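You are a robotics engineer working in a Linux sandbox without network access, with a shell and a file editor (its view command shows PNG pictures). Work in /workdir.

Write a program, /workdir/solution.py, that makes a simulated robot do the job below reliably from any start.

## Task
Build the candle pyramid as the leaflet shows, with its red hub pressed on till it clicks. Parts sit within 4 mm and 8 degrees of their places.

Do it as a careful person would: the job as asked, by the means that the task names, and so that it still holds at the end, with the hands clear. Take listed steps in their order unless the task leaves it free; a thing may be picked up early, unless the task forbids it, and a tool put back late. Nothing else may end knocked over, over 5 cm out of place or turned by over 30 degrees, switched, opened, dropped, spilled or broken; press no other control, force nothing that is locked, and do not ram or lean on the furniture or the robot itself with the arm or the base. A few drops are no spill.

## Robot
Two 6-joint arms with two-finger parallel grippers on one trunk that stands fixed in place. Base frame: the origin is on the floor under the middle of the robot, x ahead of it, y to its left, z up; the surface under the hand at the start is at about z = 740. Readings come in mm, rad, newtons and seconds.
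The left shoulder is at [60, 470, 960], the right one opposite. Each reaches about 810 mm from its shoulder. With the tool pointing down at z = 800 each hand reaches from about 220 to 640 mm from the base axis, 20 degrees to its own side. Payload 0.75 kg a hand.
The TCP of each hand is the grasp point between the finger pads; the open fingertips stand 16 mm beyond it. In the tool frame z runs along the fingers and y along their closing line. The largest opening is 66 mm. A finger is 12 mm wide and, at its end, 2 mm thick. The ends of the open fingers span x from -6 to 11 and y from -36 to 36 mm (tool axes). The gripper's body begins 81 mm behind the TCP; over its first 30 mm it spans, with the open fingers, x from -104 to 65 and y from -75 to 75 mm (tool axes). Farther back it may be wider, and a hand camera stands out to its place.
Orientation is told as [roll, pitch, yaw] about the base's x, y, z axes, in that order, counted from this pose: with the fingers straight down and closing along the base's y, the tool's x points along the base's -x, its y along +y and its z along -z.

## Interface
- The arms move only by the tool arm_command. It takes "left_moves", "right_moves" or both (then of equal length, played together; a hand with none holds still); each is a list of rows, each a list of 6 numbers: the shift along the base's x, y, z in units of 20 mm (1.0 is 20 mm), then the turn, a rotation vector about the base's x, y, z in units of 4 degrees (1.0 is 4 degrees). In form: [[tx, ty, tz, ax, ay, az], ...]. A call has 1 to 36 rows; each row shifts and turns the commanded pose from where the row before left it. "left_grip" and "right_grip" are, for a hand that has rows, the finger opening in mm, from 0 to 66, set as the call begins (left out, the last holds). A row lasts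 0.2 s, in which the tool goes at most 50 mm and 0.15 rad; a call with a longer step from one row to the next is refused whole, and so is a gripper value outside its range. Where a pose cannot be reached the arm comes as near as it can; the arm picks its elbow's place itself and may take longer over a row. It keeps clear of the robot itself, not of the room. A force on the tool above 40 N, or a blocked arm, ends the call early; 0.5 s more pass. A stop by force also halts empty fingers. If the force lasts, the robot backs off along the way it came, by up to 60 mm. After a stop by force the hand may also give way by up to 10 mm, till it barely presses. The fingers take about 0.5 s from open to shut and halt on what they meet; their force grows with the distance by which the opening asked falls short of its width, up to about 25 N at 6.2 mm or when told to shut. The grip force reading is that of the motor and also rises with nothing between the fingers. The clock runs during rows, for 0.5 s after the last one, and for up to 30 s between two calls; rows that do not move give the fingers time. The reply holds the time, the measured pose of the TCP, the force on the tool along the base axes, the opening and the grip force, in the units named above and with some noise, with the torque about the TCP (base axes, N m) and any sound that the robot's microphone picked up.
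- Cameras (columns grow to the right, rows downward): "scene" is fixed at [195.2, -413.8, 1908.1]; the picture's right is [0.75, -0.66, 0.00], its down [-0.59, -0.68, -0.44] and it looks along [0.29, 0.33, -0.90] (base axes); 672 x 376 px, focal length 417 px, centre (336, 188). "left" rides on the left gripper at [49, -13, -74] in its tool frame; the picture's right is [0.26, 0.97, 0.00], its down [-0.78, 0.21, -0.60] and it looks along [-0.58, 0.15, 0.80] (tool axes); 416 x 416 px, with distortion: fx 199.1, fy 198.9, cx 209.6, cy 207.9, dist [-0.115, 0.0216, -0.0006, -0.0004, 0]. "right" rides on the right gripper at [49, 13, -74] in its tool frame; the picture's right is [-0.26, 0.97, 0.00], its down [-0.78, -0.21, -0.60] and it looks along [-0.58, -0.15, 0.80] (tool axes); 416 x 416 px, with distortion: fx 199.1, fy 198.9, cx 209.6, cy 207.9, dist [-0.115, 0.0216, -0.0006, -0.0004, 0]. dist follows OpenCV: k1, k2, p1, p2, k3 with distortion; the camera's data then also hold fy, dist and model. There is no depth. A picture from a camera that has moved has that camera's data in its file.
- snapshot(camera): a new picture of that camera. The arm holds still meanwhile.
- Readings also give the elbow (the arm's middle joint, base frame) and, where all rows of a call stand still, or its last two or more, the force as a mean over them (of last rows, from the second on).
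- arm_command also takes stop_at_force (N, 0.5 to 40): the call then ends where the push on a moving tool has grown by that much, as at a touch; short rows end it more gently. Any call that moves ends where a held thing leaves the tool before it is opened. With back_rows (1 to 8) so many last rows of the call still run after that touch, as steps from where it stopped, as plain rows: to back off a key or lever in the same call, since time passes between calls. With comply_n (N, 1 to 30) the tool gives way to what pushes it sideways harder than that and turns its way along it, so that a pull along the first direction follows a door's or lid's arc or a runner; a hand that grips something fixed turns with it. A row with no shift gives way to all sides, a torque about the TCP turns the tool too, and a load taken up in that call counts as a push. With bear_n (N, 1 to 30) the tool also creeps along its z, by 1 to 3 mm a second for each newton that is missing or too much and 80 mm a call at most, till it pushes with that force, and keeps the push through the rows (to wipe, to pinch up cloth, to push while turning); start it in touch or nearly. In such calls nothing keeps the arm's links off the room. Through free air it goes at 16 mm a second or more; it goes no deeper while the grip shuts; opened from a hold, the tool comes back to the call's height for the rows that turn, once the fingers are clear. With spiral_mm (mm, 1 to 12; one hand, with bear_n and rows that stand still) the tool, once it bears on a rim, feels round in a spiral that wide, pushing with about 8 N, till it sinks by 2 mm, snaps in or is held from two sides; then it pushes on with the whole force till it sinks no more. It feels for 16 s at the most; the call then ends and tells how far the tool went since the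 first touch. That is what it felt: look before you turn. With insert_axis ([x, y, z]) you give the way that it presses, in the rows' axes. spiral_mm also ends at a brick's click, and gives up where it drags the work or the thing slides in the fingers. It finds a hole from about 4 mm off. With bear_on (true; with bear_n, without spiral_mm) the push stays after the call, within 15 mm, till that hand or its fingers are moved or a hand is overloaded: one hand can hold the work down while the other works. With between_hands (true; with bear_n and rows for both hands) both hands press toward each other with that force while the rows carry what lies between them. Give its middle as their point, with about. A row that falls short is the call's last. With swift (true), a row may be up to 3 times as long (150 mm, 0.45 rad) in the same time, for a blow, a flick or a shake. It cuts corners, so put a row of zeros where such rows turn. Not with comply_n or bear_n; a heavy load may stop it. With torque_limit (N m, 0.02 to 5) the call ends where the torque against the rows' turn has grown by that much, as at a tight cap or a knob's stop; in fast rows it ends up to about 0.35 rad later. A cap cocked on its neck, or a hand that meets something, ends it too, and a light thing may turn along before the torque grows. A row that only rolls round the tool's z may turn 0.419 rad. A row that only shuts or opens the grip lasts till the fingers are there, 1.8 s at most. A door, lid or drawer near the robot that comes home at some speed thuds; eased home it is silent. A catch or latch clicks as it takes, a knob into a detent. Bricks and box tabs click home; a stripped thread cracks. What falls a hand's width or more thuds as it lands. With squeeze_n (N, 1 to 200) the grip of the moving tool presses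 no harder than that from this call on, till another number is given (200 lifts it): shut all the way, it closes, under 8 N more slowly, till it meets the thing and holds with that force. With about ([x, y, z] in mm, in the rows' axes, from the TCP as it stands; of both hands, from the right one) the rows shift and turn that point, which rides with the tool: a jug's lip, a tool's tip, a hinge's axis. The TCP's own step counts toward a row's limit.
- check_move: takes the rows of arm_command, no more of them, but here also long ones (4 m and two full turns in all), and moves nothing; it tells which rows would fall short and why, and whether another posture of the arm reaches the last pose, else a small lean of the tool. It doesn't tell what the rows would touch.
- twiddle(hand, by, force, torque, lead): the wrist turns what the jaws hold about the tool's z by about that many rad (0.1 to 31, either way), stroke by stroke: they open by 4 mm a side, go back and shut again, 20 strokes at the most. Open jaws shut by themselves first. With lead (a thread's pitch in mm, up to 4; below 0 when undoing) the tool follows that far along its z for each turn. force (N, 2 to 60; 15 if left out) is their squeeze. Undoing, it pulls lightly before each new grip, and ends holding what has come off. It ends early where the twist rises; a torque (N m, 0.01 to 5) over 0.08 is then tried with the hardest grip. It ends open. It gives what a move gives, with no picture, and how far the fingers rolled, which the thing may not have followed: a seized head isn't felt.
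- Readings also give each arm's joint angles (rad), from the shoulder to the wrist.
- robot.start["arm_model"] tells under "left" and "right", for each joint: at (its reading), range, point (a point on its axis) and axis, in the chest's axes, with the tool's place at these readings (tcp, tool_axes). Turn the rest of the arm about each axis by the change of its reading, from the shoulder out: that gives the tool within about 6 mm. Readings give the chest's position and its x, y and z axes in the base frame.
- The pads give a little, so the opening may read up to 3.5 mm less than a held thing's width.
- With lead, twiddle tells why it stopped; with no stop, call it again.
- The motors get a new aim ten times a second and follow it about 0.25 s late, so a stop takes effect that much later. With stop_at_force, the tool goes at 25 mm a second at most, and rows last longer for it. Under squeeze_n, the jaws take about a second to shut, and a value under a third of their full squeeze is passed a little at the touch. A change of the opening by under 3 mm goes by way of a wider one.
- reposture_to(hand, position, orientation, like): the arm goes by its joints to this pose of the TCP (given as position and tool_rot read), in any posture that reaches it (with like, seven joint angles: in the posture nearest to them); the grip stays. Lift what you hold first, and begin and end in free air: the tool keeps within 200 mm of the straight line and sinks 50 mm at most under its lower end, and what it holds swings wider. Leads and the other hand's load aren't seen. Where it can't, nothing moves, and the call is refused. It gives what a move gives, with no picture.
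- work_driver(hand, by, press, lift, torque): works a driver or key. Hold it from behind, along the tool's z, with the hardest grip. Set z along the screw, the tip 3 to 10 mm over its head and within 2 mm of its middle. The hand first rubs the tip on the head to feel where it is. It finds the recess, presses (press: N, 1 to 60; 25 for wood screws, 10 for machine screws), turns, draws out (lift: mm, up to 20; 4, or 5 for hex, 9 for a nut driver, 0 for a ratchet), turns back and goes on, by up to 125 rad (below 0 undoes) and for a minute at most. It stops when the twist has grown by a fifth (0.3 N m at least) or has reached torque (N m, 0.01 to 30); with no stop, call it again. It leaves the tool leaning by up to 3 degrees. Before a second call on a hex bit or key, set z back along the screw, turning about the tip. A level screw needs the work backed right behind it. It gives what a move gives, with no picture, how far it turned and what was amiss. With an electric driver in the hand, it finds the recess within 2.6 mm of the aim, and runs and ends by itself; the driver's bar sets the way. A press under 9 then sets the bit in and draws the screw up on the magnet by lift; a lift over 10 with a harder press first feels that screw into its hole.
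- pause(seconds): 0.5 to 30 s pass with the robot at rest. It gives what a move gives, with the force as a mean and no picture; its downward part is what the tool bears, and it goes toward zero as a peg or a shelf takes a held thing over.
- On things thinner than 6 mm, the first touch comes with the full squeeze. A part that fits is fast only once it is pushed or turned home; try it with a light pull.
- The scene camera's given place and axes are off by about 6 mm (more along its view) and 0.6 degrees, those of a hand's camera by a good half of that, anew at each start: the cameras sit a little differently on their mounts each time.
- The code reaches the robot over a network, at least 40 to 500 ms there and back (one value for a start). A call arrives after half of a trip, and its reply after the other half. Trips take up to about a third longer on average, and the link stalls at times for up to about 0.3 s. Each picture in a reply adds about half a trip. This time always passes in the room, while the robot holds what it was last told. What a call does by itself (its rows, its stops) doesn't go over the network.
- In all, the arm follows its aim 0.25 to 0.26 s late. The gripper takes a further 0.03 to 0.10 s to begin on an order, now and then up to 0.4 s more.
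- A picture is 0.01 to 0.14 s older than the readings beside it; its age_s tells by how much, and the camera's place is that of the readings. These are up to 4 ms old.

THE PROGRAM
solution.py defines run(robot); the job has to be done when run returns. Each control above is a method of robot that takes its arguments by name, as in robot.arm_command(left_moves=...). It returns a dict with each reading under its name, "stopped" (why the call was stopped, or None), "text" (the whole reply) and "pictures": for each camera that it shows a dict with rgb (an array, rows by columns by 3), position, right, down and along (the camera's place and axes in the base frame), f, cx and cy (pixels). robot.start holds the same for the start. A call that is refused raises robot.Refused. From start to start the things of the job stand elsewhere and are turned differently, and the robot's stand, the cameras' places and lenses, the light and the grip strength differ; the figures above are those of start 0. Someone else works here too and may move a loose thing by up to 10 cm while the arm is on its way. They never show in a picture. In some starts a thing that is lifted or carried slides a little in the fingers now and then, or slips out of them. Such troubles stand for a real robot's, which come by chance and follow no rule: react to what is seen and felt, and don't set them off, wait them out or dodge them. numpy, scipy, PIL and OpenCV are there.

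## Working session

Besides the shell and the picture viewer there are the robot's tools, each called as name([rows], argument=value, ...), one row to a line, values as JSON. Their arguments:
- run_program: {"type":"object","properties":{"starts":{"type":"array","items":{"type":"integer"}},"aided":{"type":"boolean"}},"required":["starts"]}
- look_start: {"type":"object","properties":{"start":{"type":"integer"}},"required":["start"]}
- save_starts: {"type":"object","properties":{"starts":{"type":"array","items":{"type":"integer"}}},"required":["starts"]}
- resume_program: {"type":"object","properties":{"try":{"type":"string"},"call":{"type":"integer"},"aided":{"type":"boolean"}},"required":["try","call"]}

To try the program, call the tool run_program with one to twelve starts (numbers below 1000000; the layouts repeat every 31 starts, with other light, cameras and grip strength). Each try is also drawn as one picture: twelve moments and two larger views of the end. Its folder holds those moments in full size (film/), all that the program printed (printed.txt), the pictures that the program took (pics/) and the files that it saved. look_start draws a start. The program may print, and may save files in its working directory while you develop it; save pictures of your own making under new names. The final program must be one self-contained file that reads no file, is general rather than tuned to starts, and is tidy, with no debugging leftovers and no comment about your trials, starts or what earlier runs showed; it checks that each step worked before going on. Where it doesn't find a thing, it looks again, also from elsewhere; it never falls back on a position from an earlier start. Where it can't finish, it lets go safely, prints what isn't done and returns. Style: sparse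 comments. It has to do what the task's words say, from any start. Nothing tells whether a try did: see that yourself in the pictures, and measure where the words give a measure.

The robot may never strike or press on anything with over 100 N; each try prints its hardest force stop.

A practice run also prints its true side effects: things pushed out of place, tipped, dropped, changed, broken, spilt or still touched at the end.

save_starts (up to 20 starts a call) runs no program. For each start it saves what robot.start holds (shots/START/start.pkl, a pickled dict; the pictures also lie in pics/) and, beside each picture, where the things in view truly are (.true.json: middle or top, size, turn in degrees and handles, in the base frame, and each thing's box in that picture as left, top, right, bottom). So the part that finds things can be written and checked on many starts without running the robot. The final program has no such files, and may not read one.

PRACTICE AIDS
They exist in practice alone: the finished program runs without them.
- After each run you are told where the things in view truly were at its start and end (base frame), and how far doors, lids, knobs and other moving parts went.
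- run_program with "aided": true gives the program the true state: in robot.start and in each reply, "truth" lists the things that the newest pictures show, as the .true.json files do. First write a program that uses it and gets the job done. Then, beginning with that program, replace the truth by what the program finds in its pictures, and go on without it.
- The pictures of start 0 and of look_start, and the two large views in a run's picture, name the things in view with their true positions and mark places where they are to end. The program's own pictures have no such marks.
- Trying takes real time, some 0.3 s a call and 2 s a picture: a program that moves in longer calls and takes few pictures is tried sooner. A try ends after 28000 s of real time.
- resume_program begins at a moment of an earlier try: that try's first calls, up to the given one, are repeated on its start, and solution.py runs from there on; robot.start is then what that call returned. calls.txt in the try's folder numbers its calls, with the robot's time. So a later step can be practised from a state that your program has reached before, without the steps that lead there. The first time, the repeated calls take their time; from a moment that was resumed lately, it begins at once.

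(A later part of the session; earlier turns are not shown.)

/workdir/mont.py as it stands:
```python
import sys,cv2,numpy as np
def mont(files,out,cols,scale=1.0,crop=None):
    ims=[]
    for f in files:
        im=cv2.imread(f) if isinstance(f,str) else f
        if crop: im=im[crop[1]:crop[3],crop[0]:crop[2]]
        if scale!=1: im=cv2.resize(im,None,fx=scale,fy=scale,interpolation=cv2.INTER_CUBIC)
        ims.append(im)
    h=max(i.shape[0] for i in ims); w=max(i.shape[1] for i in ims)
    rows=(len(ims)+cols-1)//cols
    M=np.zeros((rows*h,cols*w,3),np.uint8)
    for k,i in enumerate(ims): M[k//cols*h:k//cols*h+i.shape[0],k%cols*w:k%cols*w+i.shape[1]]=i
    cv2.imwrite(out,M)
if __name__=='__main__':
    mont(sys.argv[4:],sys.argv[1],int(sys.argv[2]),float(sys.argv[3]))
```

```bash
cd /workdir; cat src/e_filter.py src/f_detect.py src/g_world.py
```

```text
# ---------------------------------------------------------------- what is known

def variances(mm, degrees):
    return np.diag(np.concatenate([np.broadcast_to(mm, 3), np.broadcast_to(degrees, 3) * DEG]) ** 2)


class Filter:
    """The joint covariance of all nodes."""

    def __init__(self):
        self.nodes, self.cov = [], np.zeros((0, 0))

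    def add(self, node, cov):
        n = len(self.cov)
        self.cov = np.pad(self.cov, (0, len(cov)))
        self.cov[n:, n:] = cov
        self.nodes.append(node)
        return slice(n, len(self.cov))

    def relative(self, camera, node):
        return node.slopes() - lever(node.pose.p - camera.pose.p) @ camera.slopes()

    def spread(self, camera, node):
        slopes = self.relative(camera, node)
        return slopes @ self.cov @ slopes.T

    def update(self, camera, node, fit):
        seen_from, done = camera.pose, np.zeros(len(self.cov))
        ray = fit.pose(node.shape.centre) - seen_from.p
        floor = variances(0.1 + 0.0005 * norm(ray), 0.1)
        floor[:3, :3] += np.outer(ray, ray) * 0.003 ** 2
        to_origin = lever(fit.pose.p - seen_from.p - ray)
        soften = np.linalg.inv(np.eye(6) + fit.weight @ to_origin @ floor @ to_origin.T)
        weight, pull = soften @ fit.weight, soften @ fit.pull
        for _ in range(3):
            back = seen_from * camera.pose.inv()
            slopes = in_axes(back.R) @ self.relative(camera, node)
            gap = (back * node.pose).twist_to(fit.pose) + slopes @ done
            gain = self.cov @ slopes.T @ np.linalg.inv(np.eye(6) + weight @ slopes @ self.cov @ slopes.T)
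            change = gain @ (weight @ gap + pull) - done
            done += change
            for other in self.nodes:
                other.correct(change[other.index])
            if np.abs(slopes[3:] @ change).max() < 0.003:
                break
        self.cov -= gain @ weight @ slopes @ self.cov
        self.cov = (self.cov + self.cov.T) / 2


class Node:
    """Something whose pose relative to its parent is estimated."""

    def __init__(self, known, local, cov, parent=None):
        self.known, self.local, self.parent = known, local, parent
        self.index = known.add(self, cov)

    @property
    def pose(self):
        return self.parent.pose * self.local if self.parent else self.local

    def own_slopes(self):
        return np.eye(6)

    def slopes(self):
        if self.parent:
            R = self.parent.pose.R
            slopes = lever(R @ self.local.p) @ self.parent.slopes()
        else:
            R, slopes = np.eye(3), np.zeros((6, len(self.known.cov)))
        slopes[:, self.index] += in_axes(R) @ self.own_slopes()
        return slopes

    def correct(self, change):
        self.local = self.local.moved(change)

    def loosen(self, cov):
        self.known.cov[self.index, self.index] += cov

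    def put(self, parent, local, cov):
        self.parent, self.local = parent, local
        self.known.cov[self.index], self.known.cov[:, self.index] = 0, 0
        self.loosen(cov)


# ---------------------------------------------------------------- the arms

JOINT_LOW = vec(-3.0, -1.75, 0.45, -2.95, 0.25, -2.95)
JOINT_HIGH = vec(3.0, 1.17, 3.0, 2.95, 2.12, 2.95)
UPPER_ARM, FOREARM, HAND = vec(59.55, 0, 300), 300.0, 199.8
DOWN = np.diag([-1.0, 1, -1])
MOUNTS = {"left": Pose((48.85, -13.1, -73.3), rot(vec(-31.13, -23.98, 72.5) * DEG)),
          "right": Pose((48.2, 12.6, -74.1), rot(vec(-25.68, -33.38, 100.85) * DEG))}


def tool_axes(azimuth, tilt, roll=0.0):
    """The tool leaning from straight down toward an azimuth; with no roll its camera is on the lower side."""
    return rot_z(azimuth) @ rot_y(-np.asarray(tilt)) @ rot_z(roll) @ DOWN


class Arm(Node):
    """The tool's true pose: the read joint angles plus offsets, on a stand of its own, plus a small drift."""
    DRIFT = variances(0.8, 0.15)

    def __init__(self, known, name, reading):
        self.name, self.sign = name, -1 if name == "left" else 1
        self.shoulder = vec(60, -470 * self.sign, 960)
        self.offsets, self.drift = np.zeros(6), np.zeros(6)
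        self.q = self.inverse(self.pose_in(reading))
        cov = np.diag(np.concatenate([(vec(1, 1.2, 1.2, 2.5, 2.5, 2.5) * DEG) ** 2, np.diag(self.DRIFT)]))
        super().__init__(known, None, cov, Node(known, Pose(self.shoulder), variances(5, 0.35)))
        self.camera = Node(known, MOUNTS[name], variances(3, 0.35), self)
        self.told_mounts = []
        self.held = None
        # The command leads each joint by its sag, and by its friction in the direction of travel.
        self.sag, self.friction = vec(0, -0.004, -0.015, 0, 0, 0), vec(0.005, 0.012, 0.01, 0.003, 0.003, 0.003)
        self.lead_cov = np.tile(np.diag([0.008, 0.002]) ** 2, (6, 1, 1))
        self.aim, self.way = self.q + self.sag, np.zeros(6)
        self.command = Pose(self.read_pose(self.aim).p, DOWN)
        self.read(reading)

    def links(self, q):
        """Joint frames, elbow, wrist and tool, from the shoulder."""
        q = np.moveaxis(q, -1, 0)
        frames = [rot_z(self.sign * q[0])]
        for axis, angle in ((1, q[1]), (1, q[2]), (2, self.sign * q[3]), (1, q[4]), (2, self.sign * q[5])):
            frames.append(frames[-1] @ spin(axis, angle))
        elbow = frames[1] @ UPPER_ARM
        wrist = elbow + frames[2][..., 2] * FOREARM
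        return frames, elbow, wrist, Pose(wrist + frames[5][..., 2] * HAND, frames[5])

    def read_pose(self, q):
        return self.links(q)[3].shifted(self.shoulder)

    def inverse(self, pose):
        x, y, z = np.moveaxis(pose.p - pose.R[..., 2] * HAND - self.shoulder, -1, 0)
        r, upper, kink = np.hypot(x, y), norm(UPPER_ARM), np.arctan2(UPPER_ARM[0], UPPER_ARM[2])
        bend = np.arccos(np.clip((r * r + z * z - upper ** 2 - FOREARM ** 2) / (2 * upper * FOREARM), -1, 1))
        swing = np.arctan2(y, x)
        lean = np.arctan2(r, z) - np.arctan2(FOREARM * np.sin(bend), upper + FOREARM * np.cos(bend)) - kink
        M = (rot_z(swing) @ rot_y(lean + bend + kink)).swapaxes(-1, -2) @ pose.R
        return np.stack([self.sign * swing, lean, bend + kink, self.sign * np.arctan2(M[..., 1, 2], M[..., 0, 2]),
                         np.arccos(np.clip(M[..., 2, 2], -1, 1)), self.sign * np.arctan2(M[..., 2, 1], -M[..., 2, 0])], -1)

    def solve(self, pose):
        """The joint readings at which the tool truly has this pose."""
        return self.inverse((self.parent.pose.inv() * pose).moved(-self.drift).shifted(self.shoulder)) - self.offsets

    def pose_at(self, q):
        return self.parent.pose * self.links(q + self.offsets)[3].moved(self.drift)

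    def pose_in(self, reading):
        roll, pitch, yaw = reading[self.name + "_tool_rot"]
        return Pose(reading[self.name + "_position"], rot_z(yaw) @ rot_y(pitch) @ rot_x(roll) @ DOWN)

    def set_joints(self, q):
        keep = np.exp(-norm(q - self.q) / 1.0)
        rows, cov = slice(self.index.start + 6, self.index.stop), self.known.cov
        cov[rows] *= keep
        cov[:, rows] *= keep
        cov[rows, rows] += (1.003 - keep ** 2) * self.DRIFT
        self.q, self.drift = q, self.drift * keep
        self.correct(np.zeros(12))

    def read(self, reading):
        self.width = reading[self.name + "_width"]
        self.force = np.array(reading[self.name + "_wrist_force"])
        self.set_joints(self.inverse(self.pose_in(reading)))

    def read_camera(self, told):
        """A picture's camera data tell the tool's pose more finely than the readings do."""
        self.told_mounts.append(MOUNTS[self.name].twist_to(self.read_pose(self.q).inv() * told))
        self.set_joints(self.inverse(told * MOUNTS[self.name].moved(np.median(self.told_mounts, 0)).inv()))

    def correct(self, change):
        self.offsets, self.drift = self.offsets + change[:6], self.drift + change[6:]
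        self.local = self.links(self.q + self.offsets)[3].moved(self.drift)

    def own_slopes(self):
        frames, elbow, wrist, tool = self.links(self.q + self.offsets)
        axes = np.array([R[:, k] * (self.sign if k == 2 else 1) for R, k in zip(frames, (2, 1, 1, 2, 1, 2))])
        pivots = np.array([0 * elbow, 0 * elbow, elbow, wrist, wrist, wrist])
        return np.hstack([np.hstack([np.cross(axes, tool.p - pivots), axes]).T, np.eye(6)])

    @property
    def shape(self):
        return fingers(self.width)

    def balls(self, q, width, load=None):
        """Centres and radii of balls that cover the arm, the hand and its load (shape, pose in the tool)."""
        _, elbow, wrist, tool = self.links(q + self.offsets)
        hand = hand_balls(width)
        if load:
            skin = load[1](load[0].skin)
            hand = np.vstack([hand, np.hstack([skin, np.ones((len(skin), 1))])])
        upper, fore = np.linspace(0.5, 1, 3)[:, None], np.linspace(0.15, 1, 7)[:, None]
        centres = np.concatenate([elbow[:, None] * upper, elbow[:, None] + (wrist - elbow)[:, None] * fore, tool(hand[:, :3])], 1)
        return self.parent.pose(centres), np.concatenate([[55] * 3, [44] * 7, hand[:, 3]])

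    def rows(self, path):
        """Command rows that take the joints along a path of readings."""
        rows, at = [], self.q
        for q in path:
            way = np.sign(q - at) * (np.abs(q - at) > 0.0008)
            at = np.where(way != 0, q, at)
            self.aim = np.where(way != 0, q + self.sag + way * self.friction, self.aim)
            self.way = np.where(way != 0, way, self.way)
            twist = self.command.twist_to(self.read_pose(self.aim))
            count = int(max(norm(twist[:3]) / 48, norm(twist[3:]) / 0.145)) + 1
            rows += [twist / count / np.repeat([20, 4 * DEG], 3)] * count
            self.command = self.command.moved(twist)
        return rows

    def learn_lead(self, before):
        """After a free move: corrects sag and friction by where each joint came to rest."""
        travel = norm((self.q - before)[1:5])
        lead = self.inverse(self.command) - self.q
        for j in range(6):
            cov = self.lead_cov[j]
            cov += np.diag([0.0008 ** 2 + (0.012 * travel) ** 2, 0.0002 ** 2 + (0.002 * travel) ** 2])
            beyond = lead[j] - self.sag[j]
            moved = (self.q[j] - before[j]) * self.way[j] > 0.002
            if moved or abs(beyond) > self.friction[j]:
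                slope = vec(1, self.way[j] if moved else np.sign(beyond))
                gain = cov @ slope / (slope @ cov @ slope + 0.001 ** 2)
                change = gain * (beyond - slope[1] * self.friction[j])
                self.sag[j], self.friction[j] = self.sag[j] + change[0], np.clip(self.friction[j] + change[1], 0.001, 0.02)
                cov -= np.outer(gain, slope @ cov)


# ---------------------------------------------------------------- finding things

TABLE_AREA = vec(170, -760), vec(790, 640)


class Rest:
    """One way in which a kind of thing rests on the table, with a template to look for it."""

    def __init__(self, kind, shape, material, key, turn=None, lift=0.0, period=360, play=(0.3, 0.3)):
        self.kind, self.shape, self.material, self.period = kind, shape, material, period * DEG
        R = np.eye(3) if turn is None else turn
        self.key = R @ vec(*key)
        self.key[2] += lift - (shape.corners @ R[2]).min()
        self.pose = Pose(self.key - R @ vec(*key) - self.key * (1, 1, 0), R)
        self.cov = variances((7, 7, play[0]), (play[1], play[1], 10))
        self.height = TABLE_Z + self.key[2]

    def template(self):
        """Outline points, outward normals and materials; round things are seen aslant from +x, others from above."""
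        R = tool_axes(np.pi, 40 * DEG if self.period == 0 else 0.0)
        centre = self.pose(self.shape.centre)
        view = Picture("", dict(rgb=np.zeros((400, 400, 3)), f=1000, cx=200, cy=200, position=centre - 1000 * R[:, 2],
                                right=R[:, 0], down=R[:, 1], along=R[:, 2]))
        outline = Outline(view, [(self.shape, self.pose)], 0)
        rim = np.flatnonzero(outline.outer == ANY)
        rim = rim[np.linspace(0, len(rim) - 1, 32).astype(int)]
        return self.pose(outline.points[rim]), outline.normals[rim] @ R[:, :2].T, outline.inner[rim]

    def candidates(self, pic, free, count):
        """The likeliest poses on the unexplained part of a picture."""
        maps = {m: cv2.GaussianBlur(np.where(free, pic.chance(m), np.float32(0.3)), (0, 0), 0.8) for m in {self.material, *self.template[2]}}
        v, u = np.nonzero(maps[self.material] > 0.5)
        spots = pic.on_plane(np.stack([u, v], 1), self.height)
        spots = spots[((spots[:, :2] > TABLE_AREA[0]) & (spots[:, :2] < TABLE_AREA[1])).all(1)]
        spots = spots[norm(spots - pic.pose.p, axis=1) < 3.2 * pic.f[0] * (1 if pic.name in HANDS else 2)]
        grain = 3.5 + self.shape.radius / 40
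        spots = spots[np.unique((spots[:, 0] // grain) * 1000 + spots[:, 1] // grain, return_index=True)[1]] * (1, 1, 0) + EZ * TABLE_Z
        if not len(spots):
            return []
        if self.period:
            yaws = np.tile(np.arange(0, self.period - 0.01, min(12 * DEG, 9 / self.shape.radius)), (len(spots), 1))
        else:
            yaws = np.arctan2(pic.pose.p[1] - spots[:, 1], pic.pose.p[0] - spots[:, 0])[:, None]
        spots, yaws = np.repeat(spots, yaws.shape[1], 0), yaws.ravel()
        points, normals, materials = self.template
        probe = np.clip(self.shape.radius / 20, 3, 6)
        for stride, keep in ((4, 2500), (1, 400)):
            poses, score = Pose(spots, rot_z(yaws)), 0
            for m in set(materials[::stride]):
                some = np.flatnonzero(materials[::stride] == m) * stride
                inner, outer = (pic.lookup(maps[m], poses(points[some] + way * probe * normals[some]), 0.3) for way in (-1, 1))
                score = score + (inner - outer).sum(1) * stride / len(points)
            best = np.argsort(-score)[:keep]
            spots, yaws, score = spots[best], yaws[best], score[best]
        found = []
        while len(found) < count and score.max() > 0.25:
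            k = score.argmax()
            found.append((score[k], self, Pose(spots[k], rot_z(yaws[k])) * self.pose))
            alike = np.abs(wrap(yaws - yaws[k], self.period or 1e-9)) < 0.7
            score[alike & (norm(spots - spots[k], axis=1) < 0.4 * self.shape.radius + 6)] = 0
        return found

    def phased(self, pic, pose):
        """Turns a round part about its axis until its holes and cups lie where the picture lacks its own colour."""
        marks = [piece.centre + 0.6 * (piece.corners() - piece.centre) for piece in self.shape.pieces if norm(piece.centre[:2]) > 10]
        if self.kind not in ("base", "turntable", "hub"):
            return pose
        turned = pose * Pose(R=rot_z(np.arange(0, 120, 3) * DEG))
        own = pic.chance(self.material) * np.minimum(pic.rgb.mean(2) / pic.white.mean(), 1).astype(np.float32)
        return turned[pic.lookup(own, turned(np.concatenate(marks)), 0.5).sum(1).argmin()]


RESTS = [
    Rest("base", BASE, WOOD, (0, 45, 20), period=0),
    Rest("yoke", YOKE, GREEN, (0, 10, 10), period=120),
    Rest("hub", HUB, RED, (0, 0, 26), period=0),
    Rest("turntable", TURNTABLE, CREAM, (15, 0, 34), period=0, play=(0.5, 1)),
    Rest("turntable", TURNTABLE, CREAM, (0, 20, 34), rot_y(25 * DEG), play=(3, 5)),
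    *[Rest("rack", shape, RACK, (0, 12, shape.corners[:, 2].max()), period=360, play=(1, 0.3)) for shape in RACKS],
    Rest("pillar", PILLAR, RED, (0, 0, 87), lift=14, period=0, play=(0.7, 1)),
    Rest("tree", TREE, GREEN, (0, 0, 30), lift=1, period=0, play=(2, 0.7)),
    Rest("tree", TREE, GREEN, (0, 0, 30), rot_y(103 * DEG), play=(1.5, 4)),
    Rest("candle", CANDLE, RED, (0, 0, 45), lift=4, period=0, play=(1.5, 1)),
    Rest("vane", VANE, CREAM, (80, 0, 4), rot_y(9 * DEG) @ rot_x(-35 * DEG), play=(1, 2)),
    Rest("vane", VANE, CREAM, (80, 0, 4), rot_y(2 * DEG), lift=7, play=(1, 2)),
]
COUNTS = dict(base=1, yoke=1, hub=1, turntable=1, rack=3, pillar=3, tree=3, candle=3, vane=6)


def detect(pic, scene, kind, count, area=None):
    """Up to `count` fits of a kind of thing that the scene does not hold yet."""
    free = np.ones(pic.size[::-1], bool)
    for shape, pose in scene:
        free &= ~pic.cover(shape, pose, 1)
    rests = [rest for rest in RESTS if rest.kind == kind]
    tried = sorted((c for rest in rests for c in rest.candidates(pic, free, count + 2)), key=lambda c: -c[0])
    fits = []
    for score, rest, pose in tried[:2 * count + 3]:
        pose = rest.phased(pic, pose)
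        fit = Fit(pic, scene + [(rest.shape, pose)], len(scene), rest.cov)
        fit.rest, fit.score, fit.mask = rest, score, pic.cover(rest.shape, fit.pose, 0) & free
        fits.append(fit)
    found = []
    for fit in sorted(fits, key=lambda fit: -fit.support):
        if fit.support > 0.6 and fit.count > 12 and len(found) < count and (fit.mask & free).sum() > 0.6 * fit.mask.sum():
            free &= ~fit.mask
            found.append(fit)
    return found


# ---------------------------------------------------------------- seeing

class Body(Node):
    def __init__(self, known, kind, shape, local, cov, parent=None):
        super().__init__(known, local, cov, parent)
        self.kind, self.shape = kind, shape
        self.seen = self.missed = 0


class Eyes:
    """Keeps the filter in step with the robot's readings and pictures."""

    def __init__(self, robot):
        self.robot, self.known, self.bodies = robot, Filter(), []
        self.arms = {name: Arm(self.known, name, robot.start) for name in HANDS}
        told = Picture("scene", robot.start["pictures"]["scene"]).told
        turn = in_axes(told.R)
        self.cameras = {name: arm.camera for name, arm in self.arms.items()}
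        self.cameras["scene"] = Node(self.known, told, turn @ variances((6, 6, 12), 0.6) @ turn.T)
        self.whites = {name: [] for name in self.cameras}

    def scene(self):
        arms = self.arms.values()
        return ([(body.shape, body.pose) for body in self.bodies] + [(arm.shape, arm.pose) for arm in arms]
                + [(hand_body(arm.width), arm.pose) for arm in arms] + [(STAND, Pose())])

    def develop(self, name, data):
        pic = Picture(name, data)
        if name in self.arms:
            self.arms[name].read_camera(pic.told)
        pic.pose = self.cameras[name].pose
        white = pic.table_colour()
        if white is not None:
            self.whites[name].append(white)
        if self.whites[name]:
            pic.white = np.median(self.whites[name], 0)
        pic.fits = {}
        return pic

    def measure(self, pic, node, slack=variances(0.7, 0.7)):
        """Fits a body or a hand's fingers to the picture and, if the outline is borne out, learns from it."""
        camera = self.cameras[pic.name]
        index = (self.bodies + list(self.arms.values())).index(node)
        spread = self.known.spread(camera, node)
        fit = pic.fits[node] = Fit(pic, self.scene(), index, spread + slack)
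        fit.good = fit.support > 0.55
        if fit.good:
            gap = node.pose.twist_to(fit.pose)
            fit.surprise = gap @ np.linalg.solve(np.eye(6) + fit.weight @ (spread + variances(0.3, 0.2)), fit.weight @ gap)
            if fit.surprise > 25 and isinstance(node, Body):
                node.loosen(variances(3, 3))
            self.known.update(camera, node, fit)
            pic.pose = camera.pose
        return fit

    def study(self, pic, bodies=None, reach=520):
        if pic.name in self.arms and len(self.arms[pic.name].told_mounts) < 6:
            self.measure(pic, self.arms[pic.name], variances(0.2, 0.05))
        ranked = []
        for body in self.bodies if bodies is None else bodies:
            local = pic.pose.local(body.pose(body.shape.centre))
            if local[2] + body.shape.radius > 0.5 * norm(local) and (norm(local) < reach or pic.name == "scene"):
                ranked.append((body.kind != "base", -body.shape.radius / norm(local), len(ranked), body))
        for *_, body in sorted(ranked):
            self.measure(pic, body)
```

```bash
cd /workdir; cat src/h_motion.py; cat dev.py devrun.py sim0.py
```

```text
# ---------------------------------------------------------------- moving

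JOINT_COST = vec(450, 450, 350, 170, 200, 130)
OPEN = 66


class Trouble(Exception):
    """A step that did not work and has to be tried in another way."""


def within_limits(q):
    return ((q > JOINT_LOW) & (q < JOINT_HIGH)).all(-1)


def combinations(*values):
    return [a.ravel() for a in np.meshgrid(*values, indexing="ij")]


def joint_line(a, b, step):
    count = int(norm((b - a) * JOINT_COST) / step) + 1
    return a + (b - a) * np.arange(1, count + 1)[:, None] / count


class Mover(Eyes):
    def __init__(self, robot):
        super().__init__(robot)
        self.random = np.random.default_rng(0)
        self.last = robot.start

    def other(self, arm):
        return self.arms[OTHER[arm.name]]

    def call(self, control, **arguments):
        self.last = getattr(self.robot, control)(**arguments)
        for arm in self.arms.values():
            arm.read(self.last)
        return self.last

    def look(self, name, bodies=None):
        pic = self.develop(name, self.robot.snapshot(camera=name)["pictures"][name])
        self.study(pic, bodies)
        return pic

    def clearance(self, arm, q, width=None, load=None, ignore=(), cap=40.0, partner=True):
        """For each row of joint angles, the room between this arm and everything else, up to a cap."""
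        if load is None and arm.held:
            load = arm.held.shape, arm.held.local
        centres, radii = arm.balls(q, arm.width if width is None else width, load)
        points, radii = centres.reshape(-1, 3), np.tile(radii, len(q))
        far = np.minimum(points[:, 2] - TABLE_Z, cap + radii)
        solids = [(body.shape, body.pose) for body in self.bodies
                  if body not in ignore and body is not arm.held and (partner or body is not self.other(arm).held)]
        low, high = points.min(0) - 100, points.max(0) + 100
        for shape, pose in solids + [(STAND, Pose())]:
            centre = pose(shape.centre)
            if norm(centre - np.clip(centre, low, high)) < shape.radius:
                d = points - centre
                near = np.flatnonzero(np.einsum("ij,ij->i", d, d) < np.maximum(shape.radius + far, 0) ** 2)
                far[near] = shape.distance(pose.local(points[near]), far[near])
        if partner:
            other = self.other(arm)
            theirs, sizes = other.balls(other.q[None], other.width)
            for centre, size in zip(theirs[0][sizes > 5], sizes[sizes > 5] + 20):
                if norm(centre - np.clip(centre, low, high)) < size:
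                    d = points - centre
                    far = np.minimum(far, np.sqrt(np.einsum("ij,ij->i", d, d)) - size)
        return (far - radii).reshape(len(q), -1).min(1)

    def play(self, arm, path, free=True, settle=1, **options):
        """Runs one arm along a path of joint readings; tells whether it ran to the end."""
        before = path[-2] if len(path) > 1 and norm((path[-1] - arm.q) * JOINT_COST) > 150 else arm.q
        start = arm.q
        rows = [row.tolist() for row in arm.rows(path)] + [[0] * 6] * settle
        for first in range(0, len(rows), 36):
            reply = self.call("arm_command", **{arm.name + "_moves": rows[first:first + 36]}, **options)
            if reply["stopped"] or "out of reach" in reply["text"]:
                arm.aim = arm.q + arm.sag
                arm.command = arm.read_pose(arm.aim)
                arm.lead_cov[:, 0, 0] += 0.01 ** 2
                return False
        if free:
            arm.learn_lead(start)
        return True

    def grip(self, arm, width, **options):
        return self.call("arm_command", **{arm.name + "_moves": [[0] * 6], arm.name + "_grip": float(width)}, **options)

    def line(self, arm, goal, step):
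        """Joint readings along the straight way to a pose."""
        start = arm.pose
        twist = start.twist_to(goal)
        count = int(max(norm(twist[:3]), 250 * norm(twist[3:])) / step) + 1
        path = np.array([arm.solve(start.moved(twist * k / count)) for k in range(1, count + 1)])
        if (np.abs(np.diff([arm.q, *path], axis=0)) > 1).any() or (path[:, 2] < 0.3).any():
            raise Trouble("out of reach")
        return path

    def slide(self, arm, goal, step=20, **options):
        return self.play(arm, self.line(arm, goal, step), **options)

    def route(self, arm, goal, margin=25):
        """Corners of a free way through joint space, from a lazily checked roadmap."""
        ends = np.array([arm.q, goal])
        room = self.clearance(arm, ends)
        heights = arm.pose_at(ends).p[:, 2]

        def free(q):
            steps = norm((q[:, None] - ends) * JOINT_COST, axis=2)
            need = np.minimum((np.minimum(room * 0.7, room) - 1 + 0.04 * steps).min(1), margin)
            floor = np.minimum((heights - 15 + 0.08 * steps).min(1), TABLE_Z + 170)
            return (self.clearance(arm, q, cap=margin + 1) >= need) & (arm.pose_at(q).p[:, 2] >= floor)

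        if free(joint_line(*ends, 15)).all():
            return [goal]
        for spread in (0.25, 0.5):
            mix = np.clip(self.random.uniform(-0.3, 1.3, (140, 1)), 0, 1)
            nodes = ends[0] + (ends[1] - ends[0]) * mix
            nodes += spread * self.random.normal((0, -1, -0.6, 0, 0.6, 0), 0.7, nodes.shape) * self.random.uniform(0.2, 1, (140, 1))
            lifted = [arm.solve(end.shifted(vec(*-back * end.R[:2, 2], up))) for end in map(arm.pose_at, ends)
                      for up in (0, 40, 90, 160) for back in (0, 60, 130)]
            nodes = np.vstack([nodes, lifted])
            nodes = nodes[within_limits(nodes)]
            nodes = np.vstack([ends, nodes[free(nodes)]])
            cost = norm((nodes[:, None] - nodes) * JOINT_COST, axis=2) + 40
            cost[0, 1] = cost[1, 0] = 0
            checked = set()
            for _ in range(70):
                previous = dijkstra(cost, indices=1, return_predecessors=True)[1]
                if previous[0] < 0:
                    break
                way = [0]
                while way[-1] != 1:
                    way.append(previous[way[-1]])
                for a, b in zip(way, way[1:]):
                    if (a, b) not in checked and not free(joint_line(nodes[a], nodes[b], 15)).all():
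                        cost[a, b] = cost[b, a] = 0
                        cost[max(a, b)] *= 1.3
                        break
                    checked.add((a, b))
                else:
                    return list(nodes[way[1:]])
        return None

    def travel(self, arm, goal, **options):
        corners = self.route(arm, goal)
        if corners is None:
            raise Trouble("no free way")
        path = [arm.q]
        for corner in corners:
            path += [*joint_line(path[-1], corner, 42), corner]
        if not self.play(arm, np.array(path[1:]), **options):
            raise Trouble("the arm was stopped")

    def park(self, arm, **options):
        spot = vec(330, -560 * arm.sign, 1080)
        self.travel(arm, arm.solve(Pose(spot, tool_axes(heading(spot - arm.shoulder), 0.2))), **options)

    def viewpoints(self, arm, target, distances, slopes, azimuths=np.arange(0, 360, 15) * DEG):
        """Joint angles at which the hand's camera faces a point, with the distance and direction of each view."""
        distance, slope, azimuth, roll = combinations(distances, slopes, azimuths, np.arange(-180, 180, 45) * DEG)
        sight = unit(vec(-0.25, 0, 1))
        R = tool_axes(azimuth, np.pi / 2 - slope, roll)
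        direction = R[..., 2]
        R = R @ turn_onto(sight, EZ)
        q = arm.solve(Pose(target - direction * distance[:, None] - R @ arm.camera.local.p, R))
        ok = within_limits(q)
        return q[ok], distance[ok], direction[ok]

    def view(self, arm, target, distance, slope, azimuth=None):
        """Takes the hand's camera as near to the given view as it can get."""
        q, distances, directions = self.viewpoints(arm, target, distance * vec(1, 1.3, 1.7, 2.3), slope + vec(0, -15, 15, -30, 30) * DEG)
        cost = (np.log(distances / distance) * 1.5 + np.abs(np.arcsin(-directions[:, 2]) - slope)
                + norm((q - arm.q) * JOINT_COST, axis=1) / 1500)
        if azimuth is not None:
            cost += np.abs(wrap(np.arctan2(directions[:, 1], directions[:, 0]) - azimuth)) * np.cos(slope)
        q = q[np.argsort(cost)[:300]]
        for batch in np.array_split(q, 6) if len(q) > 6 else ():
            for goal in batch[self.clearance(arm, batch, OPEN) > 30][:2]:
                if self.route(arm, goal):
                    return self.travel(arm, goal)
        raise Trouble("no view")
import os,pickle,glob,json,sys,time
os.environ['OMP_NUM_THREADS']=os.environ['OPENBLAS_NUM_THREADS']='1'
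for _f in sorted(glob.glob('/workdir/src/*.py')): exec(compile(open(_f).read(),_f,'exec'))
from mont import mont
np.set_printoptions(precision=2,suppress=True,linewidth=200)
NAMES='TABLE WOOD DARK BRASS CREAM RED GREEN RACK BLACK PALE ANY'.split()
PAL=np.array([(128,128,128),(40,100,220),(255,0,255),(0,200,255),(170,255,255),(0,0,255),(0,200,0),(30,40,100),(0,0,0),(255,255,255),(255,128,0)],np.uint8)
def rough_table():
    axis=((np.arange(LEVELS)+0.5)/LEVELS)**2*2.8
    x=colour_features(np.stack(np.meshgrid(axis,axis,axis,indexing='ij'),-1).reshape(-1,3))
    G=[(TABLE,(0,0,-.1),(.13,.13,.4)),(WOOD,(1.15,-.8,-.45),(.25,.35,.3)),(DARK,(.5,-.3,-1.9),(.6,.5,.5)),(BRASS,(.6,-2.2,-.5),(.4,.8,.7)),(CREAM,(.15,-.55,.3),(.15,.25,.25)),
       (RED,(3,-.2,-.8),(.8,.5,.5)),(GREEN,(-1.1,-1,-.8),(.5,.5,.5)),(RACK,(1,-.6,-1.2),(.3,.35,.35)),(BLACK,(0,0,-2),(.25,.25,.7)),(PALE,(0,0,.55),(.15,.15,.15))]
    P=np.zeros((len(x),10))
    for m,mu,s in G: P[:,m]=(1+(((x-mu)/s)**2).sum(1)/6)**-4.5/np.prod(s)**.5
    P/=P.sum(1,keepdims=True)
    P[:,DARK]=P[:,BLACK]=P[:,DARK]+P[:,BLACK]
    return P.astype(np.float32)
Picture.materials=material_table() if 'COLOUR_NET' in globals() else rough_table()
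def snaps(f):
    "list of (picture, last reading) from an exploration log"
    L=pickle.load(open(f,'rb')); out=[]; r=L[0][2]
    for e in L:
        if 'left_position' in e[2]: r=e[2]
        if e[0] in('snapshot','start'):
            for n,d in e[2]['pictures'].items():
                p=Picture(n,d); p.reading=r; p.truth=e[2].get('truth'); out.append(p)
    for n in ('left','right','scene'):
        W=[w for w in (p.table_colour() for p in out if p.name==n) if w is not None]
        for p in out:
            if p.name==n and W: p.white=np.median(W,0)
    return out
def bgr(p): return np.ascontiguousarray(p.rgb[...,::-1].astype(np.uint8))
def seg(p): return PAL[Picture.materials.argmax(1)[p.classify(p.rgb)]]
def draw(p,outs=(),s=2,crop=None,pts=None,found=True,flip=True):
    im=cv2.resize(bgr(p),None,fx=s,fy=s,interpolation=cv2.INTER_CUBIC)
    def dot(uv,c,r=1):
        for u,v in uv: cv2.circle(im,(int(((u+.5)*s-.5)*16),int(((v+.5)*s-.5)*16)),int(r*16),c,-1,cv2.LINE_AA,4)
    for o in outs:
        dot(p.pixels(o.flat),(255,255,0),0.9)
        if found and hasattr(o,'offsets'): dot(p.pixels(o.flat+o.normals*o.offsets[0][:,None]/p.f[0])[o.strength[0]>0],(255,0,255),0.6)
    if pts is not None: dot(p.project(pts),(0,255,0),1.5)
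    if crop is not None:
        u,v,r=crop; im=cv2.getRectSubPix(im,(int(2*r*s),int(2*r*s)),(float(u*s),float(v*s)))
    return cv2.rotate(im,cv2.ROTATE_180) if p.name!='scene' and flip else im
def shift_search(p,scene,idx,rng=30):
    "coarse: turn the camera so that the solids' outlines meet their colours"
    sc=np.zeros((2*rng+1,2*rng+1)); pad=rng+4
    for k in idx:
        o=Outline(p,scene,k,5)
        for m in set(o.inner):
            if m==DARK: continue
            c=np.pad(cv2.GaussianBlur(p.chance(*((WOOD,RACK) if m in(WOOD,RACK) else (m,))),(0,0),1),pad,mode='edge'); s=o.inner==m
            for sg in (-1,1):
                for u,v in p.pixels(o.flat[s]+sg*3*o.normals[s]/p.f[0]).round().astype(int):
                    sc-=sg*c[v+pad-rng:v+pad+rng+1,u+pad-rng:u+pad+rng+1]
    v,u=np.unravel_index(sc.argmax(),sc.shape)
    c=scene[idx[0]][1].p; uv=p.project(c); a,b=p.rays([uv,uv+(u-rng,v-rng)])
    p.pose=Pose(p.pose.p,turn_onto(b,a)@p.pose.R)
def fit_cam(p,scene,idx,sched=(8,5,3,2),sig=(15,15,15,.08,.08,.08)):
    for reach in sched:
        O=[Outline(p,scene,k) for k in idx]
        for o in O: o.search(p,reach)
        for it in range(4):
            H=np.diag(1/np.array(sig)**2); g=H@p.told.twist_to(p.pose); rs=[]
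            for o,k in zip(O,idx):
                r,w,J=o.misfit(p.pose,scene[k][1],p.f[0],max(0.8,reach/(1.2+it)))
                J=-J@lever(scene[k][1].p-p.pose.p); w=w*2; H+=J.T*w@J; g+=J.T@(w*r); rs+=list(r[w>0])
            p.pose=p.pose.moved(-np.linalg.solve(H,g))
    p.cov=np.linalg.inv(H); p.outs=O; rs=np.abs(rs)
    return (rs<1).sum(),sum(len(o.points) for o in O),np.median(rs) if len(rs) else 9
def rectify(p,pose,half,px=4,centre=(0,0)):
    a=(np.arange(int(2*half*px))+.5)/px-half
    X,Y=np.meshgrid(a+centre[0],-a+centre[1])
    return np.ascontiguousarray(np.clip(p.sample(p.project(pose(np.stack([X,Y,0*X],-1)))),0,255).astype(np.uint8)[...,::-1])
def grid(im,half,px,centre=(0,0),step=10):
    im=im.copy(); n=im.shape[0]
    for a in np.arange(-400,400,step):
        u=int(round((a-centre[0]+half)*px)); v=int(round((half-(a-centre[1]))*px))
        if 0<=u<n: im[::3,u]=(255,255,0); cv2.putText(im,str(a),(u+1,12),0,.35,(255,255,0))
        if 0<=v<n: im[v,::3]=(255,255,0); cv2.putText(im,str(a),(1,v-2),0,.35,(255,255,0))
    return im
def truth_pose(t):
    return Pose([*t['centre'][:2],t['foot_top_z'][0]],rot_z(t['yaw']*DEG))
class FakeRobot:
    def __init__(s,start): s.start=start
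def from_truth(E,truth,kinds=None,sig=.4):
    SH=dict(base=BASE,pillar=PILLAR,yoke=YOKE)
    for t in truth:
        k=t['name'].split()[-1].rstrip('0123456789')
        if k in SH and t['tilt']<1:
            E.bodies.append(Body(E.known,k,SH[k],truth_pose(t)*Pose([0,-18*(k=='yoke'),0]),variances((sig,sig,.2),(.05,.05,sig)if k!='pillar' else .5)))
def replay(run,setup=from_truth,verbose=False):
    L=pickle.load(open(f'/workdir/runs/{run}/log.pkl','rb')); E=Eyes(FakeRobot(L[0][2])); E.truth=L[0][2].get('truth'); setup(E,E.truth); P=[]
    for e in L:
        if 'left_position' in e[2]:
            for a in E.arms.values(): a.read(e[2])
        if e[0] in('snapshot','start'):
            for n,d in e[2]['pictures'].items():
                t=time.time(); p=E.develop(n,d); before=p.pose; E.study(p); p.scene=E.scene(); P.append(p); p.arms={k:(a.pose,a.width,a.q) for k,a in E.arms.items()}
                p.sig=np.sqrt(np.diag(E.cameras[n].slopes()@E.known.cov@E.cameras[n].slopes().T))
                if verbose: print(len(P)-1,n,'%.2fs'%(time.time()-t),before.twist_to(p.pose)/U6,' '.join('%s:%d/%.2f/%.0f'%(getattr(b,'kind','fing')[:4],f.count,f.support,getattr(f,'surprise',-1)) for b,f in p.fits.items() if f.count))
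    return E,P
U6=np.array([1,1,1,DEG,DEG,DEG])
def show(p,s=2,**k): return draw(p,[f.outline for f in p.fits.values() if f.count],s,**k)
def sheet(ims,name='a',cols=4):
    h=max(i.shape[0] for i in ims); w=max(i.shape[1] for i in ims)
    ims=[np.pad(i,((0,h-i.shape[0]),(0,w-i.shape[1]),(0,0))) for i in ims]; ims+=[0*ims[0]]*(-len(ims)%cols)
    cv2.imwrite(f'/workdir/v/{name}.png',np.vstack([np.hstack(ims[i:i+cols]) for i in range(0,len(ims),cols)]))
def cal(run):
    T,D=pickle.load(open(f'/workdir/cal_{run}.pkl','rb')); P=[]
    for d in D:
        p=Picture.__new__(Picture); p.__dict__.update(d); p.pose=p.told=Pose(*d['pose']); p.rgb=p.rgb.astype(np.float32); P.append(p)
    return {t['name'].split()[-1]:t for t in T},P
def gam(im,g=.6): return (255*(im/255.)**g).astype(np.uint8)
def tool_of(p,h): a=p.arms[h]; return Pose(a[0],a[1])
def side(p,pose,half,px,c,step=10):
    d=p.pose.p-pose.p; z=pose.R[:,2]; n=unit(d-z*(d@z)); pl=Pose(pose.p,np.array([cross(z,n),z,n]).T)
    return grid(gam(rectify(p,pl,half,px,c),.8),half,px,c,step)
def top(p,pose,half,px,c=(0,0),step=10): return grid(gam(rectify(p,pose,half,px,c),.7),half,px,c,step)
from dev import *
import traceback,contextlib
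class Logged:
    def __init__(s,rb): s.rb=rb; s.start=rb.start; s.Refused=rb.Refused; s.log=[('start',None,dict(rb.start))]
    def __getattr__(s,n):
        def f(**k):
            r=getattr(s.rb,n)(**k); s.log.append((n,k,r)); return r
        return f
def dummy(t):
    k=t['name'].split()[-1]; sx,sy,sz=np.array(t['size'])/2
    if t['tilt']>5: sx=sy=max(sx,sy) if k!='turntable' else 95; sz=(t['foot_top_z'][1]-t['foot_top_z'][0])/2
    return Shape(box((-sx,sx),(-sy,sy),(-sz,sz),ANY)),Pose(t['centre'],rot_z(t['yaw']*DEG))
def main(f,cls=None):
    def run(robot):
        rb=Logged(robot); out=sys.stdout; M=None
        with contextlib.redirect_stdout(open('out.txt','w',buffering=1)):
            try: M=(cls or Mover)(rb); f(M)
            except Exception: traceback.print_exc(file=sys.stdout); print(traceback.format_exc()[-400:],file=out)
        pickle.dump(rb.log,open('log.pkl','wb'))
    return run
"offline kinematic stand-in for checking scripts"
from devrun import *
class Sim:
    class Refused(Exception): pass
    def __init__(s,n):
        s.start=pickle.load(open(f'/workdir/shots/{n}/start.pkl','rb')); 
        from lay import things
        s.start['truth']=pickle.load(open('/workdir/runs/005_start0/log.pkl','rb'))[0][2]['truth']; s.r=dict(s.start); s.t=0
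        s.P={h:Pose(s.r[h+'_position'],DOWN) for h in HANDS}
    def arm_command(s,**k):
        from scipy.spatial.transform import Rotation as Rt
        for h in HANDS:
            for row in k.get(h+'_moves',[]): s.P[h]=s.P[h].moved(np.array(row)*np.repeat([20,4*DEG],3)); s.t+=.2
            s.r[h+'_position']=s.P[h].p; s.r[h+'_tool_rot']=Rt.from_matrix(s.P[h].R@DOWN).as_euler('xyz')
        s.t+=.7; s.r['stopped']=None; return dict(s.r)
    def snapshot(s,camera):
        d=dict(s.start['pictures'][camera]); d['rgb']=d['rgb']*0+128
        if camera!='scene': C=s.P[camera]*MOUNTS[camera]; d.update(position=C.p,right=C.R[:,0],down=C.R[:,1],along=C.R[:,2])
        return dict(pictures={camera:d})
if __name__=='__main__':
    import solution; s=Sim(0); os.chdir('/tmp'); t=time.time(); solution.run(s); print(open('out.txt').read()[-2500:],s.t,time.time()-t)
```

```bash
cd /workdir; cat solution.py; cat lay.py; head -c 5000 lay.txt; cat t15.py; cat mont.py; ls runs; ls shots/0 shots/0/pics
```

```text
import sys; sys.path.insert(0,'/workdir')
from devrun import *
def job(M):
    T=M.robot.start['truth']; from_truth(M,T); seen=list(M.bodies); D={}
    for t in T:
        k=t['name'].split()[-1]
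        if k not in('base','pillar','yoke'): M.bodies.append(Body(M.known,k,*dummy(t),variances(1,1))); M.bodies[-1].t=t
    L,R=M.arms['left'],M.arms['right']; base=[b for b in seen if b.kind=='base'][0]
    def look(a,tag=None):
        p=M.look(a.name,seen); M.robot.log[-1][2]['tag']=tag; return p
    for n,d in M.robot.start['pictures'].items(): M.study(M.develop(n,d),seen)
    M.park(L); M.park(R); p=M.look('scene',seen)
    red=(p.chance(RED)>.5).astype(np.uint8); n,lab,st,cen=cv2.connectedComponentsWithStats(red)
    c=[p.on_plane(cen[i],760)[0] for i in np.argsort(-st[:,4])[1:]]; hub=[x for x in c if x[1]<-100 and 180<x[0]<680][0]; hub[2]=740; print('hub',hub)
    M.bodies.append(Body(M.known,'hub',Shape(Lathe([(0,0,RED),(28,0),(28,24),(0,24)])),Pose(hub),variances((6,6,.3),.3))); H=M.bodies[-1]; seen.append(H)
    for a in (L,R):
        for d,s,z in ((280,60,0),(160,40,.7),(160,40,-.7)):
            M.view(a,base.pose.p,d,s*DEG,heading(base.pose.p-a.shoulder)+z); look(a,'base')
        M.park(a)
    def show(a,b,point,tilt,width,az=None,roll=0,up=110):
        o=M.other(a); az=heading(point-a.shoulder) if az is None else az
        g=Pose(point,tool_axes(az,tilt*DEG,roll)); k={a.name+'_grip':width}
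        M.travel(a,a.solve(g.shifted(EZ*110)),**k); look(a,b.kind+' above')
        if b is H: g=Pose([*H.pose.p[:2],point[2]],g.R)
        M.slide(a,g.shifted(EZ*40)); look(a,b.kind+' near'); M.slide(a,g,step=10); look(a,b.kind+' at'); M.grip(a,0)
        print(b.kind,'width',a.width,M.last[a.name+'_gripper_force'],g.twist_to(a.pose)/U6); look(a,b.kind+' held')
        if b in seen: seen.remove(b)
        M.bodies.remove(b); g=a.pose
        M.slide(a,g.shifted(EZ*up),step=10); look(a,b.kind+' lifted'); print(a.width,a.force)
        s=vec(400,-70*a.sign,1080)
        M.travel(a,a.solve(Pose(s,tool_axes(heading(s-a.shoulder),max(tilt,10)*DEG)))); look(a,b.kind+' own')
        for dz,d,sl,z in ((-10,120,0,0),(-10,120,-30,.6),(-10,130,30,-.6),(-30,170,0,1)):
            try: M.view(o,s+EZ*dz,d,sl*DEG,heading(s-o.shoulder)+z*o.sign); look(o,b.kind+' shown')
            except Trouble as e: print(e)
        M.park(o)
        M.travel(a,a.solve(g.shifted(EZ*up))); M.slide(a,g.shifted(EZ*25)); M.slide(a,g.shifted(-EZ*2),step=8,free=False); print('back',g.twist_to(a.pose)/U6)
        M.grip(a,width); M.slide(a,a.pose.shifted(EZ*30-a.pose.R[:,2]*70)); look(a,b.kind+' left'); M.bodies.append(b)
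    def near(kind,a,f=lambda b:True): return min([b for b in M.bodies if b.kind==kind and f(b)],key=lambda b:abs(norm(b.pose.p-a.shoulder)-480))
    def at(b,z): return vec(*b.pose.p[:2],z)
    jobs=[lambda:(lambda b:show(L,b,at(b,775),30,45))(near('tree',L)),
      lambda:(lambda b:show(L,b,at(b,805),30,35))(near('candle',L)),
      lambda:(lambda b:show(L,b,b.pose([-35,0,8]),10,30,az=0))(near('vane',L,lambda b:b.t['tilt']<5)),
      lambda:show(R,H,at(H,764),10,66),
      lambda:(lambda b:show(R,b,at(b,850),45,40))(near('turntable',R)),
      lambda:(lambda b:show(R,b,at(b,870),45,35,up=150))(near('pillar',R))]
    for i,j in enumerate(jobs):
        if i==3: M.park(L)
        try: j()
        except Trouble as e: print(i,e); [M.grip(a,66) for a in (L,R)]
run=main(job)
import json,pickle,sys
def things(s):
    T=[]
    for c in ['scene','left','right']:
        for t in json.load(open(f'shots/{s}/pics/000_{c}.true.json'))['things']:
            if not any(u['name']==t['name'] and u.get('centre')==t.get('centre') for u in T): T.append(t)
    return T
if __name__=='__main__':
  for s in range(31):
    st=pickle.load(open(f'shots/{s}/start.pkl','rb'))
    print('---',s,'cam',st['pictures']['scene']['position'].round(),'f',st['pictures']['scene']['f'],'L',st['left_position'],'R',st['right_position'],'sh',st['arm_model']['left']['point'][1],st['chest position'])
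    T=things(s)
    for n in sorted(set(t['name'] for t in T)):
        print('  ',n.split()[-1],' '.join('(%d,%d,%d y%d t%d)'%(*t['centre'],t['yaw'],t['tilt']) for t in T if t['name']==n and 'centre' in t))
--- 0 cam [ 195. -414. 1908.] f 417.4 L [394.1, 265.3, 1005.1] R [343.2, -76.7, 972.4] sh [60.0, 470.0, 0.0] [0.0, -0.0, 960.2]
   tree (380,163,772 y-178 t0) (345,297,772 y-118 t0) (291,75,772 y111 t0)
   base (484,4,760 y-85 t0)
   candle (323,427,782 y-94 t0) (320,382,782 y-94 t0) (316,337,782 y-94 t0)
   vane (579,436,747 y-12 t36) (508,365,765 y0 t2) (404,346,747 y79 t36) (508,265,765 y0 t2)
   yoke (366,-220,745 y-88 t0)
   pillar (504,-216,841 y-76 t0) (514,-260,841 y-76 t0) (525,-303,841 y-76 t0)
   turntable (579,-512,835 y41 t25)
--- 1 cam [ 263. -247. 1968.] f 475.5 L [314.2, 163.4, 1084.1] R [332.6, -117.6, 1037.5] sh [60.0, 470.0, 0.0] [-0.0, -0.1, 959.9]
   tree (426,103,772 y-95 t0) (465,467,772 y-122 t0) (669,97,772 y8 t0)
   base (501,-103,760 y-88 t0)
   candle (345,272,782 y-87 t0) (348,227,782 y-87 t0) (350,182,782 y-87 t0)
   vane (423,370,747 y-106 t36) (654,314,747 y46 t36) (558,215,765 y0 t2) (558,165,765 y0 t2)
   yoke (396,-342,745 y-96 t0)
   pillar (614,-334,841 y-108 t0) (601,-377,841 y-108 t0) (587,-420,841 y-108 t0)
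   turntable (526,-612,835 y169 t25)
--- 2 cam [ 159.  -99. 1982.] f 355.9 L [356.5, 218.4, 1023.8] R [323.0, -142.5, 1041.3] sh [60.0, 470.0, 0.0] [-0.1, 0.2, 960.0]
   tree (332,262,772 y38 t0) (240,22,772 y70 t0) (238,432,772 y-64 t0)
   base (409,-51,760 y177 t0)
   candle (239,307,782 y-85 t0) (244,262,782 y-85 t0) (248,217,782 y-85 t0)
   vane (523,428,747 y93 t36) (346,437,747 y94 t36) (483,259,765 y-3 t2) (481,209,765 y-3 t2)
   yoke (335,-269,745 y-175 t0)
   pillar (488,-278,841 y-88 t0) (489,-323,841 y-88 t0) (490,-368,841 y-88 t0)
   turntable (607,-449,835 y32 t25)
--- 3 cam [-138.  517. 1663.] f 406.2 L [433.7, 374.9, 1023.7] R [283.3, -55.9, 1036.5] sh [60.0, 470.0, 0.0] [-0.0, -0.1, 960.0]
   tree (238,12,751 y-83 t103) (562,247,772 y144 t0) (243,493,751 y132 t103)
   base (403,3,760 y97 t0)
   candle (197,360,782 y-90 t0) (197,315,782 y-90 t0) (197,270,782 y-90 t0)
   vane (409,424,765 y0 t2) (420,534,747 y-165 t36) (409,324,765 y0 t2) (275,252,747 y-85 t36)
   yoke (276,-264,745 y-78 t0)
   pillar (434,-175,841 y-91 t0) (433,-220,841 y-91 t0) (432,-265,841 y-91 t0)
   turntable (544,-250,844 y-53 t0)
--- 4 cam [ 122. -430. 1883.] f 409.6 L [352.4, 13.9, 970.7] R [409.6, -343.0, 1045.0] sh [60.0, 470.0, 0.0] [0.2, -0.0, 959.9]
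   tree (310,286,772 y73 t0) (278,-268,772 y-30 t0) (400,-53,772 y25 t0)
   base (468,-200,760 y-90 t0)
   candle (299,132,782 y-95 t0) (295,87,782 y-95 t0) (291,42,782 y-95 t0)
   vane (411,320,747 y21 t36) (686,187,747 y59 t36) (600,83,747 y-5 t36) (385,66,747 y61 t36)
   yoke (376,-446,745 y119 t0)
   pillar (546,-362,841 y-85 t0) (550,-407,841 y-85 t0) (553,-452,841 y-85 t0)
   turntable (485,-661,844 y-109 t0)
--- 5 cam [ 154. -400. 1864.] f 362.4 L [265.6, 116.4, 1086.4] R [260.7, -126.6, 1076.9] sh [60.0, 470.0, 0.0] [-0.1, 0.1, 959.8]
   tree (245,-181,772 y-114 t0) (449,360,772 y12 t0) (582,190,772 y129 t0)
   base (409,-133,760 y-88 t0)
   candle (235,262,782 y-92 t0) (233,217,782 y-92 t0) (232,172,782 y-92 t0)
   vane (531,349,747 y-80 t36) (330,250,747 y83 t36) (458,165,765 y0 t2) (535,82,747 y-17 t36)
   yoke (306,-353,745 y53 t0)
   pillar (488,-340,841 y-90 t0) (488,-385,841 y-90 t0) (488,-430,841 y-90 t0)
   turntable (702,-449,844 y121 t0)
--- 6 cam [ 134. -180. 1803.] f 358.8 L [390.2, 305.9, 1053.2] R [348.3, -43.5, 971.2] sh [60.0, 470.0, 0.0] [-0.0, -0.1, 960.0]
   tree (236,119,772 y65 t0) (342,379,772 y-160 t0) (553,335,772 y147 t0)
   base (466,39,760 y93 t0)
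   candle (241,474,782 y-92 t0) (239,429,782 y-92 t0) (238,384,782 y-92 t0)
   vane (604,435,747 y115 t36) (451,414,765 y1 t2) (452,364,765 y1 t2) (453,314,765 y1 t2)
   yoke (331,-188,745 y7 t0)
   pillar (486,-133,841 y-96 t0) (481,-178,841 y-96 t0) (476,-223,841 y-96 t0)
   turntable (637,-161,844 y94 t0)
--- 7 cam [  25. -133. 1854.] f 516.5 L [268.1, 109.9, 1082.6] R [319.6, -151.0, 1050.2] sh [60.0, 470.0, 0.0] [-0.1, 0.0, 959.9]
   tree (553,62,772 y-52 t0) (344,190,772 y90 t0) (257,-237,772 y-68 t0)
   base (405,-153,760 y-92 t0)
   candle (228,233,782 y-84 t0) (233,188,782 y-84 t0) (237,144,782 y-84 t0)
   vane (558,332,747 y-117 t36) (458,215,765 y0 t2) (287,399,747 y103 t36) (458,115,765 y0 t2)
   yoke (289,-351,745 y-92 t0)
   pillar (475,-309,841 y-90 t0) (474,-354,841 y-90 t0) (474,-399,841 y-90 t0)
   turntable (640,-427,844 y15 t0)
--- 8 cam [  38. -151. 1935.] f 469.0 L [344.5, 73.8, 971.5] R [415.8, -367.0, 1079.4] sh [60.0, 470.0, 0.0] [-0.0, 0.0, 960.0]
   tree (309,138,772 y114 t0) (257,-81,772 y36 t0) (315,3,772 y30 t0)
   base (418,-150,760 y-90 t0)
   candle (253,252,782 y-93 t0) (250,207,782 y-93 t0) (248,163,782 y-93 t0)
   vane (583,213,747 y-63 t36) (293,332,747 y178 t36) (458,165,765 y0 t2) (458,115,765 y0 t2)
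   yoke (310,-415,745 y14 t0)
   pillar (487,-360,841 y-92 t0) (485,-405,841 y-92 t0) (484,-450,841 y-92 t0)
   turntable (582,-564,835 y146 t25)
--- 9 cam [  60. -138. 1957.] f 503.1 L [349.3, 278.3, 1044.4] R [from dev import *
ims=[]
for run in ('007_start52','007_start40','011_start7','007_start3'):
    T,P=cal(run); truth=pickle.load(open(f'runs/{run}/log.pkl','rb'))[0][2]['truth']
    p=[p for p in P if p.name=='scene'][-1]; scene=[(STAND,Pose())]; F=[]
    for k,n in COUNTS.items():
        t=time.time(); f=detect(p,scene,k,n); scene+=[(x.rest.shape,x.pose) for x in f]; F+=f
        print(k,'%.2f'%(time.time()-t),[(RESTS.index(x.rest),'%.2f %.2f'%(x.score,x.support),x.count,round(min([norm(x.pose(x.rest.shape.centre)-t['centre']) for t in truth if t['name'].endswith(k)]+[99]))) for x in f])
    ims.append(draw(p,[f.outline for f in F],1.4,found=False))
sheet(ims,cols=2)
import sys,cv2,numpy as np
def mont(files,out,cols,scale=1.0,crop=None):
    ims=[]
    for f in files:
        im=cv2.imread(f) if isinstance(f,str) else f
        if crop: im=im[crop[1]:crop[3],crop[0]:crop[2]]
        if scale!=1: im=cv2.resize(im,None,fx=scale,fy=scale,interpolation=cv2.INTER_CUBIC)
        ims.append(im)
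    h=max(i.shape[0] for i in ims); w=max(i.shape[1] for i in ims)
    rows=(len(ims)+cols-1)//cols
    M=np.zeros((rows*h,cols*w,3),np.uint8)
    for k,i in enumerate(ims): M[k//cols*h:k//cols*h+i.shape[0],k%cols*w:k%cols*w+i.shape[1]]=i
    cv2.imwrite(out,M)
if __name__=='__main__':
    mont(sys.argv[4:],sys.argv[1],int(sys.argv[2]),float(sys.argv[3]))
003_start0
004_start0
005_start0
006_start31
006_start33
006_start36
006_start37
007_start3
007_start40
007_start52
008_start40
008_start52
009_start0
010_start0
010_start1
011_start5
011_start7
shots/0:
pics
start.pkl

shots/0/pics:
000_left.json
000_left.png
000_left.true.json
000_right.json
000_right.png
000_right.true.json
000_scene.json
000_scene.png
000_scene.true.json
```

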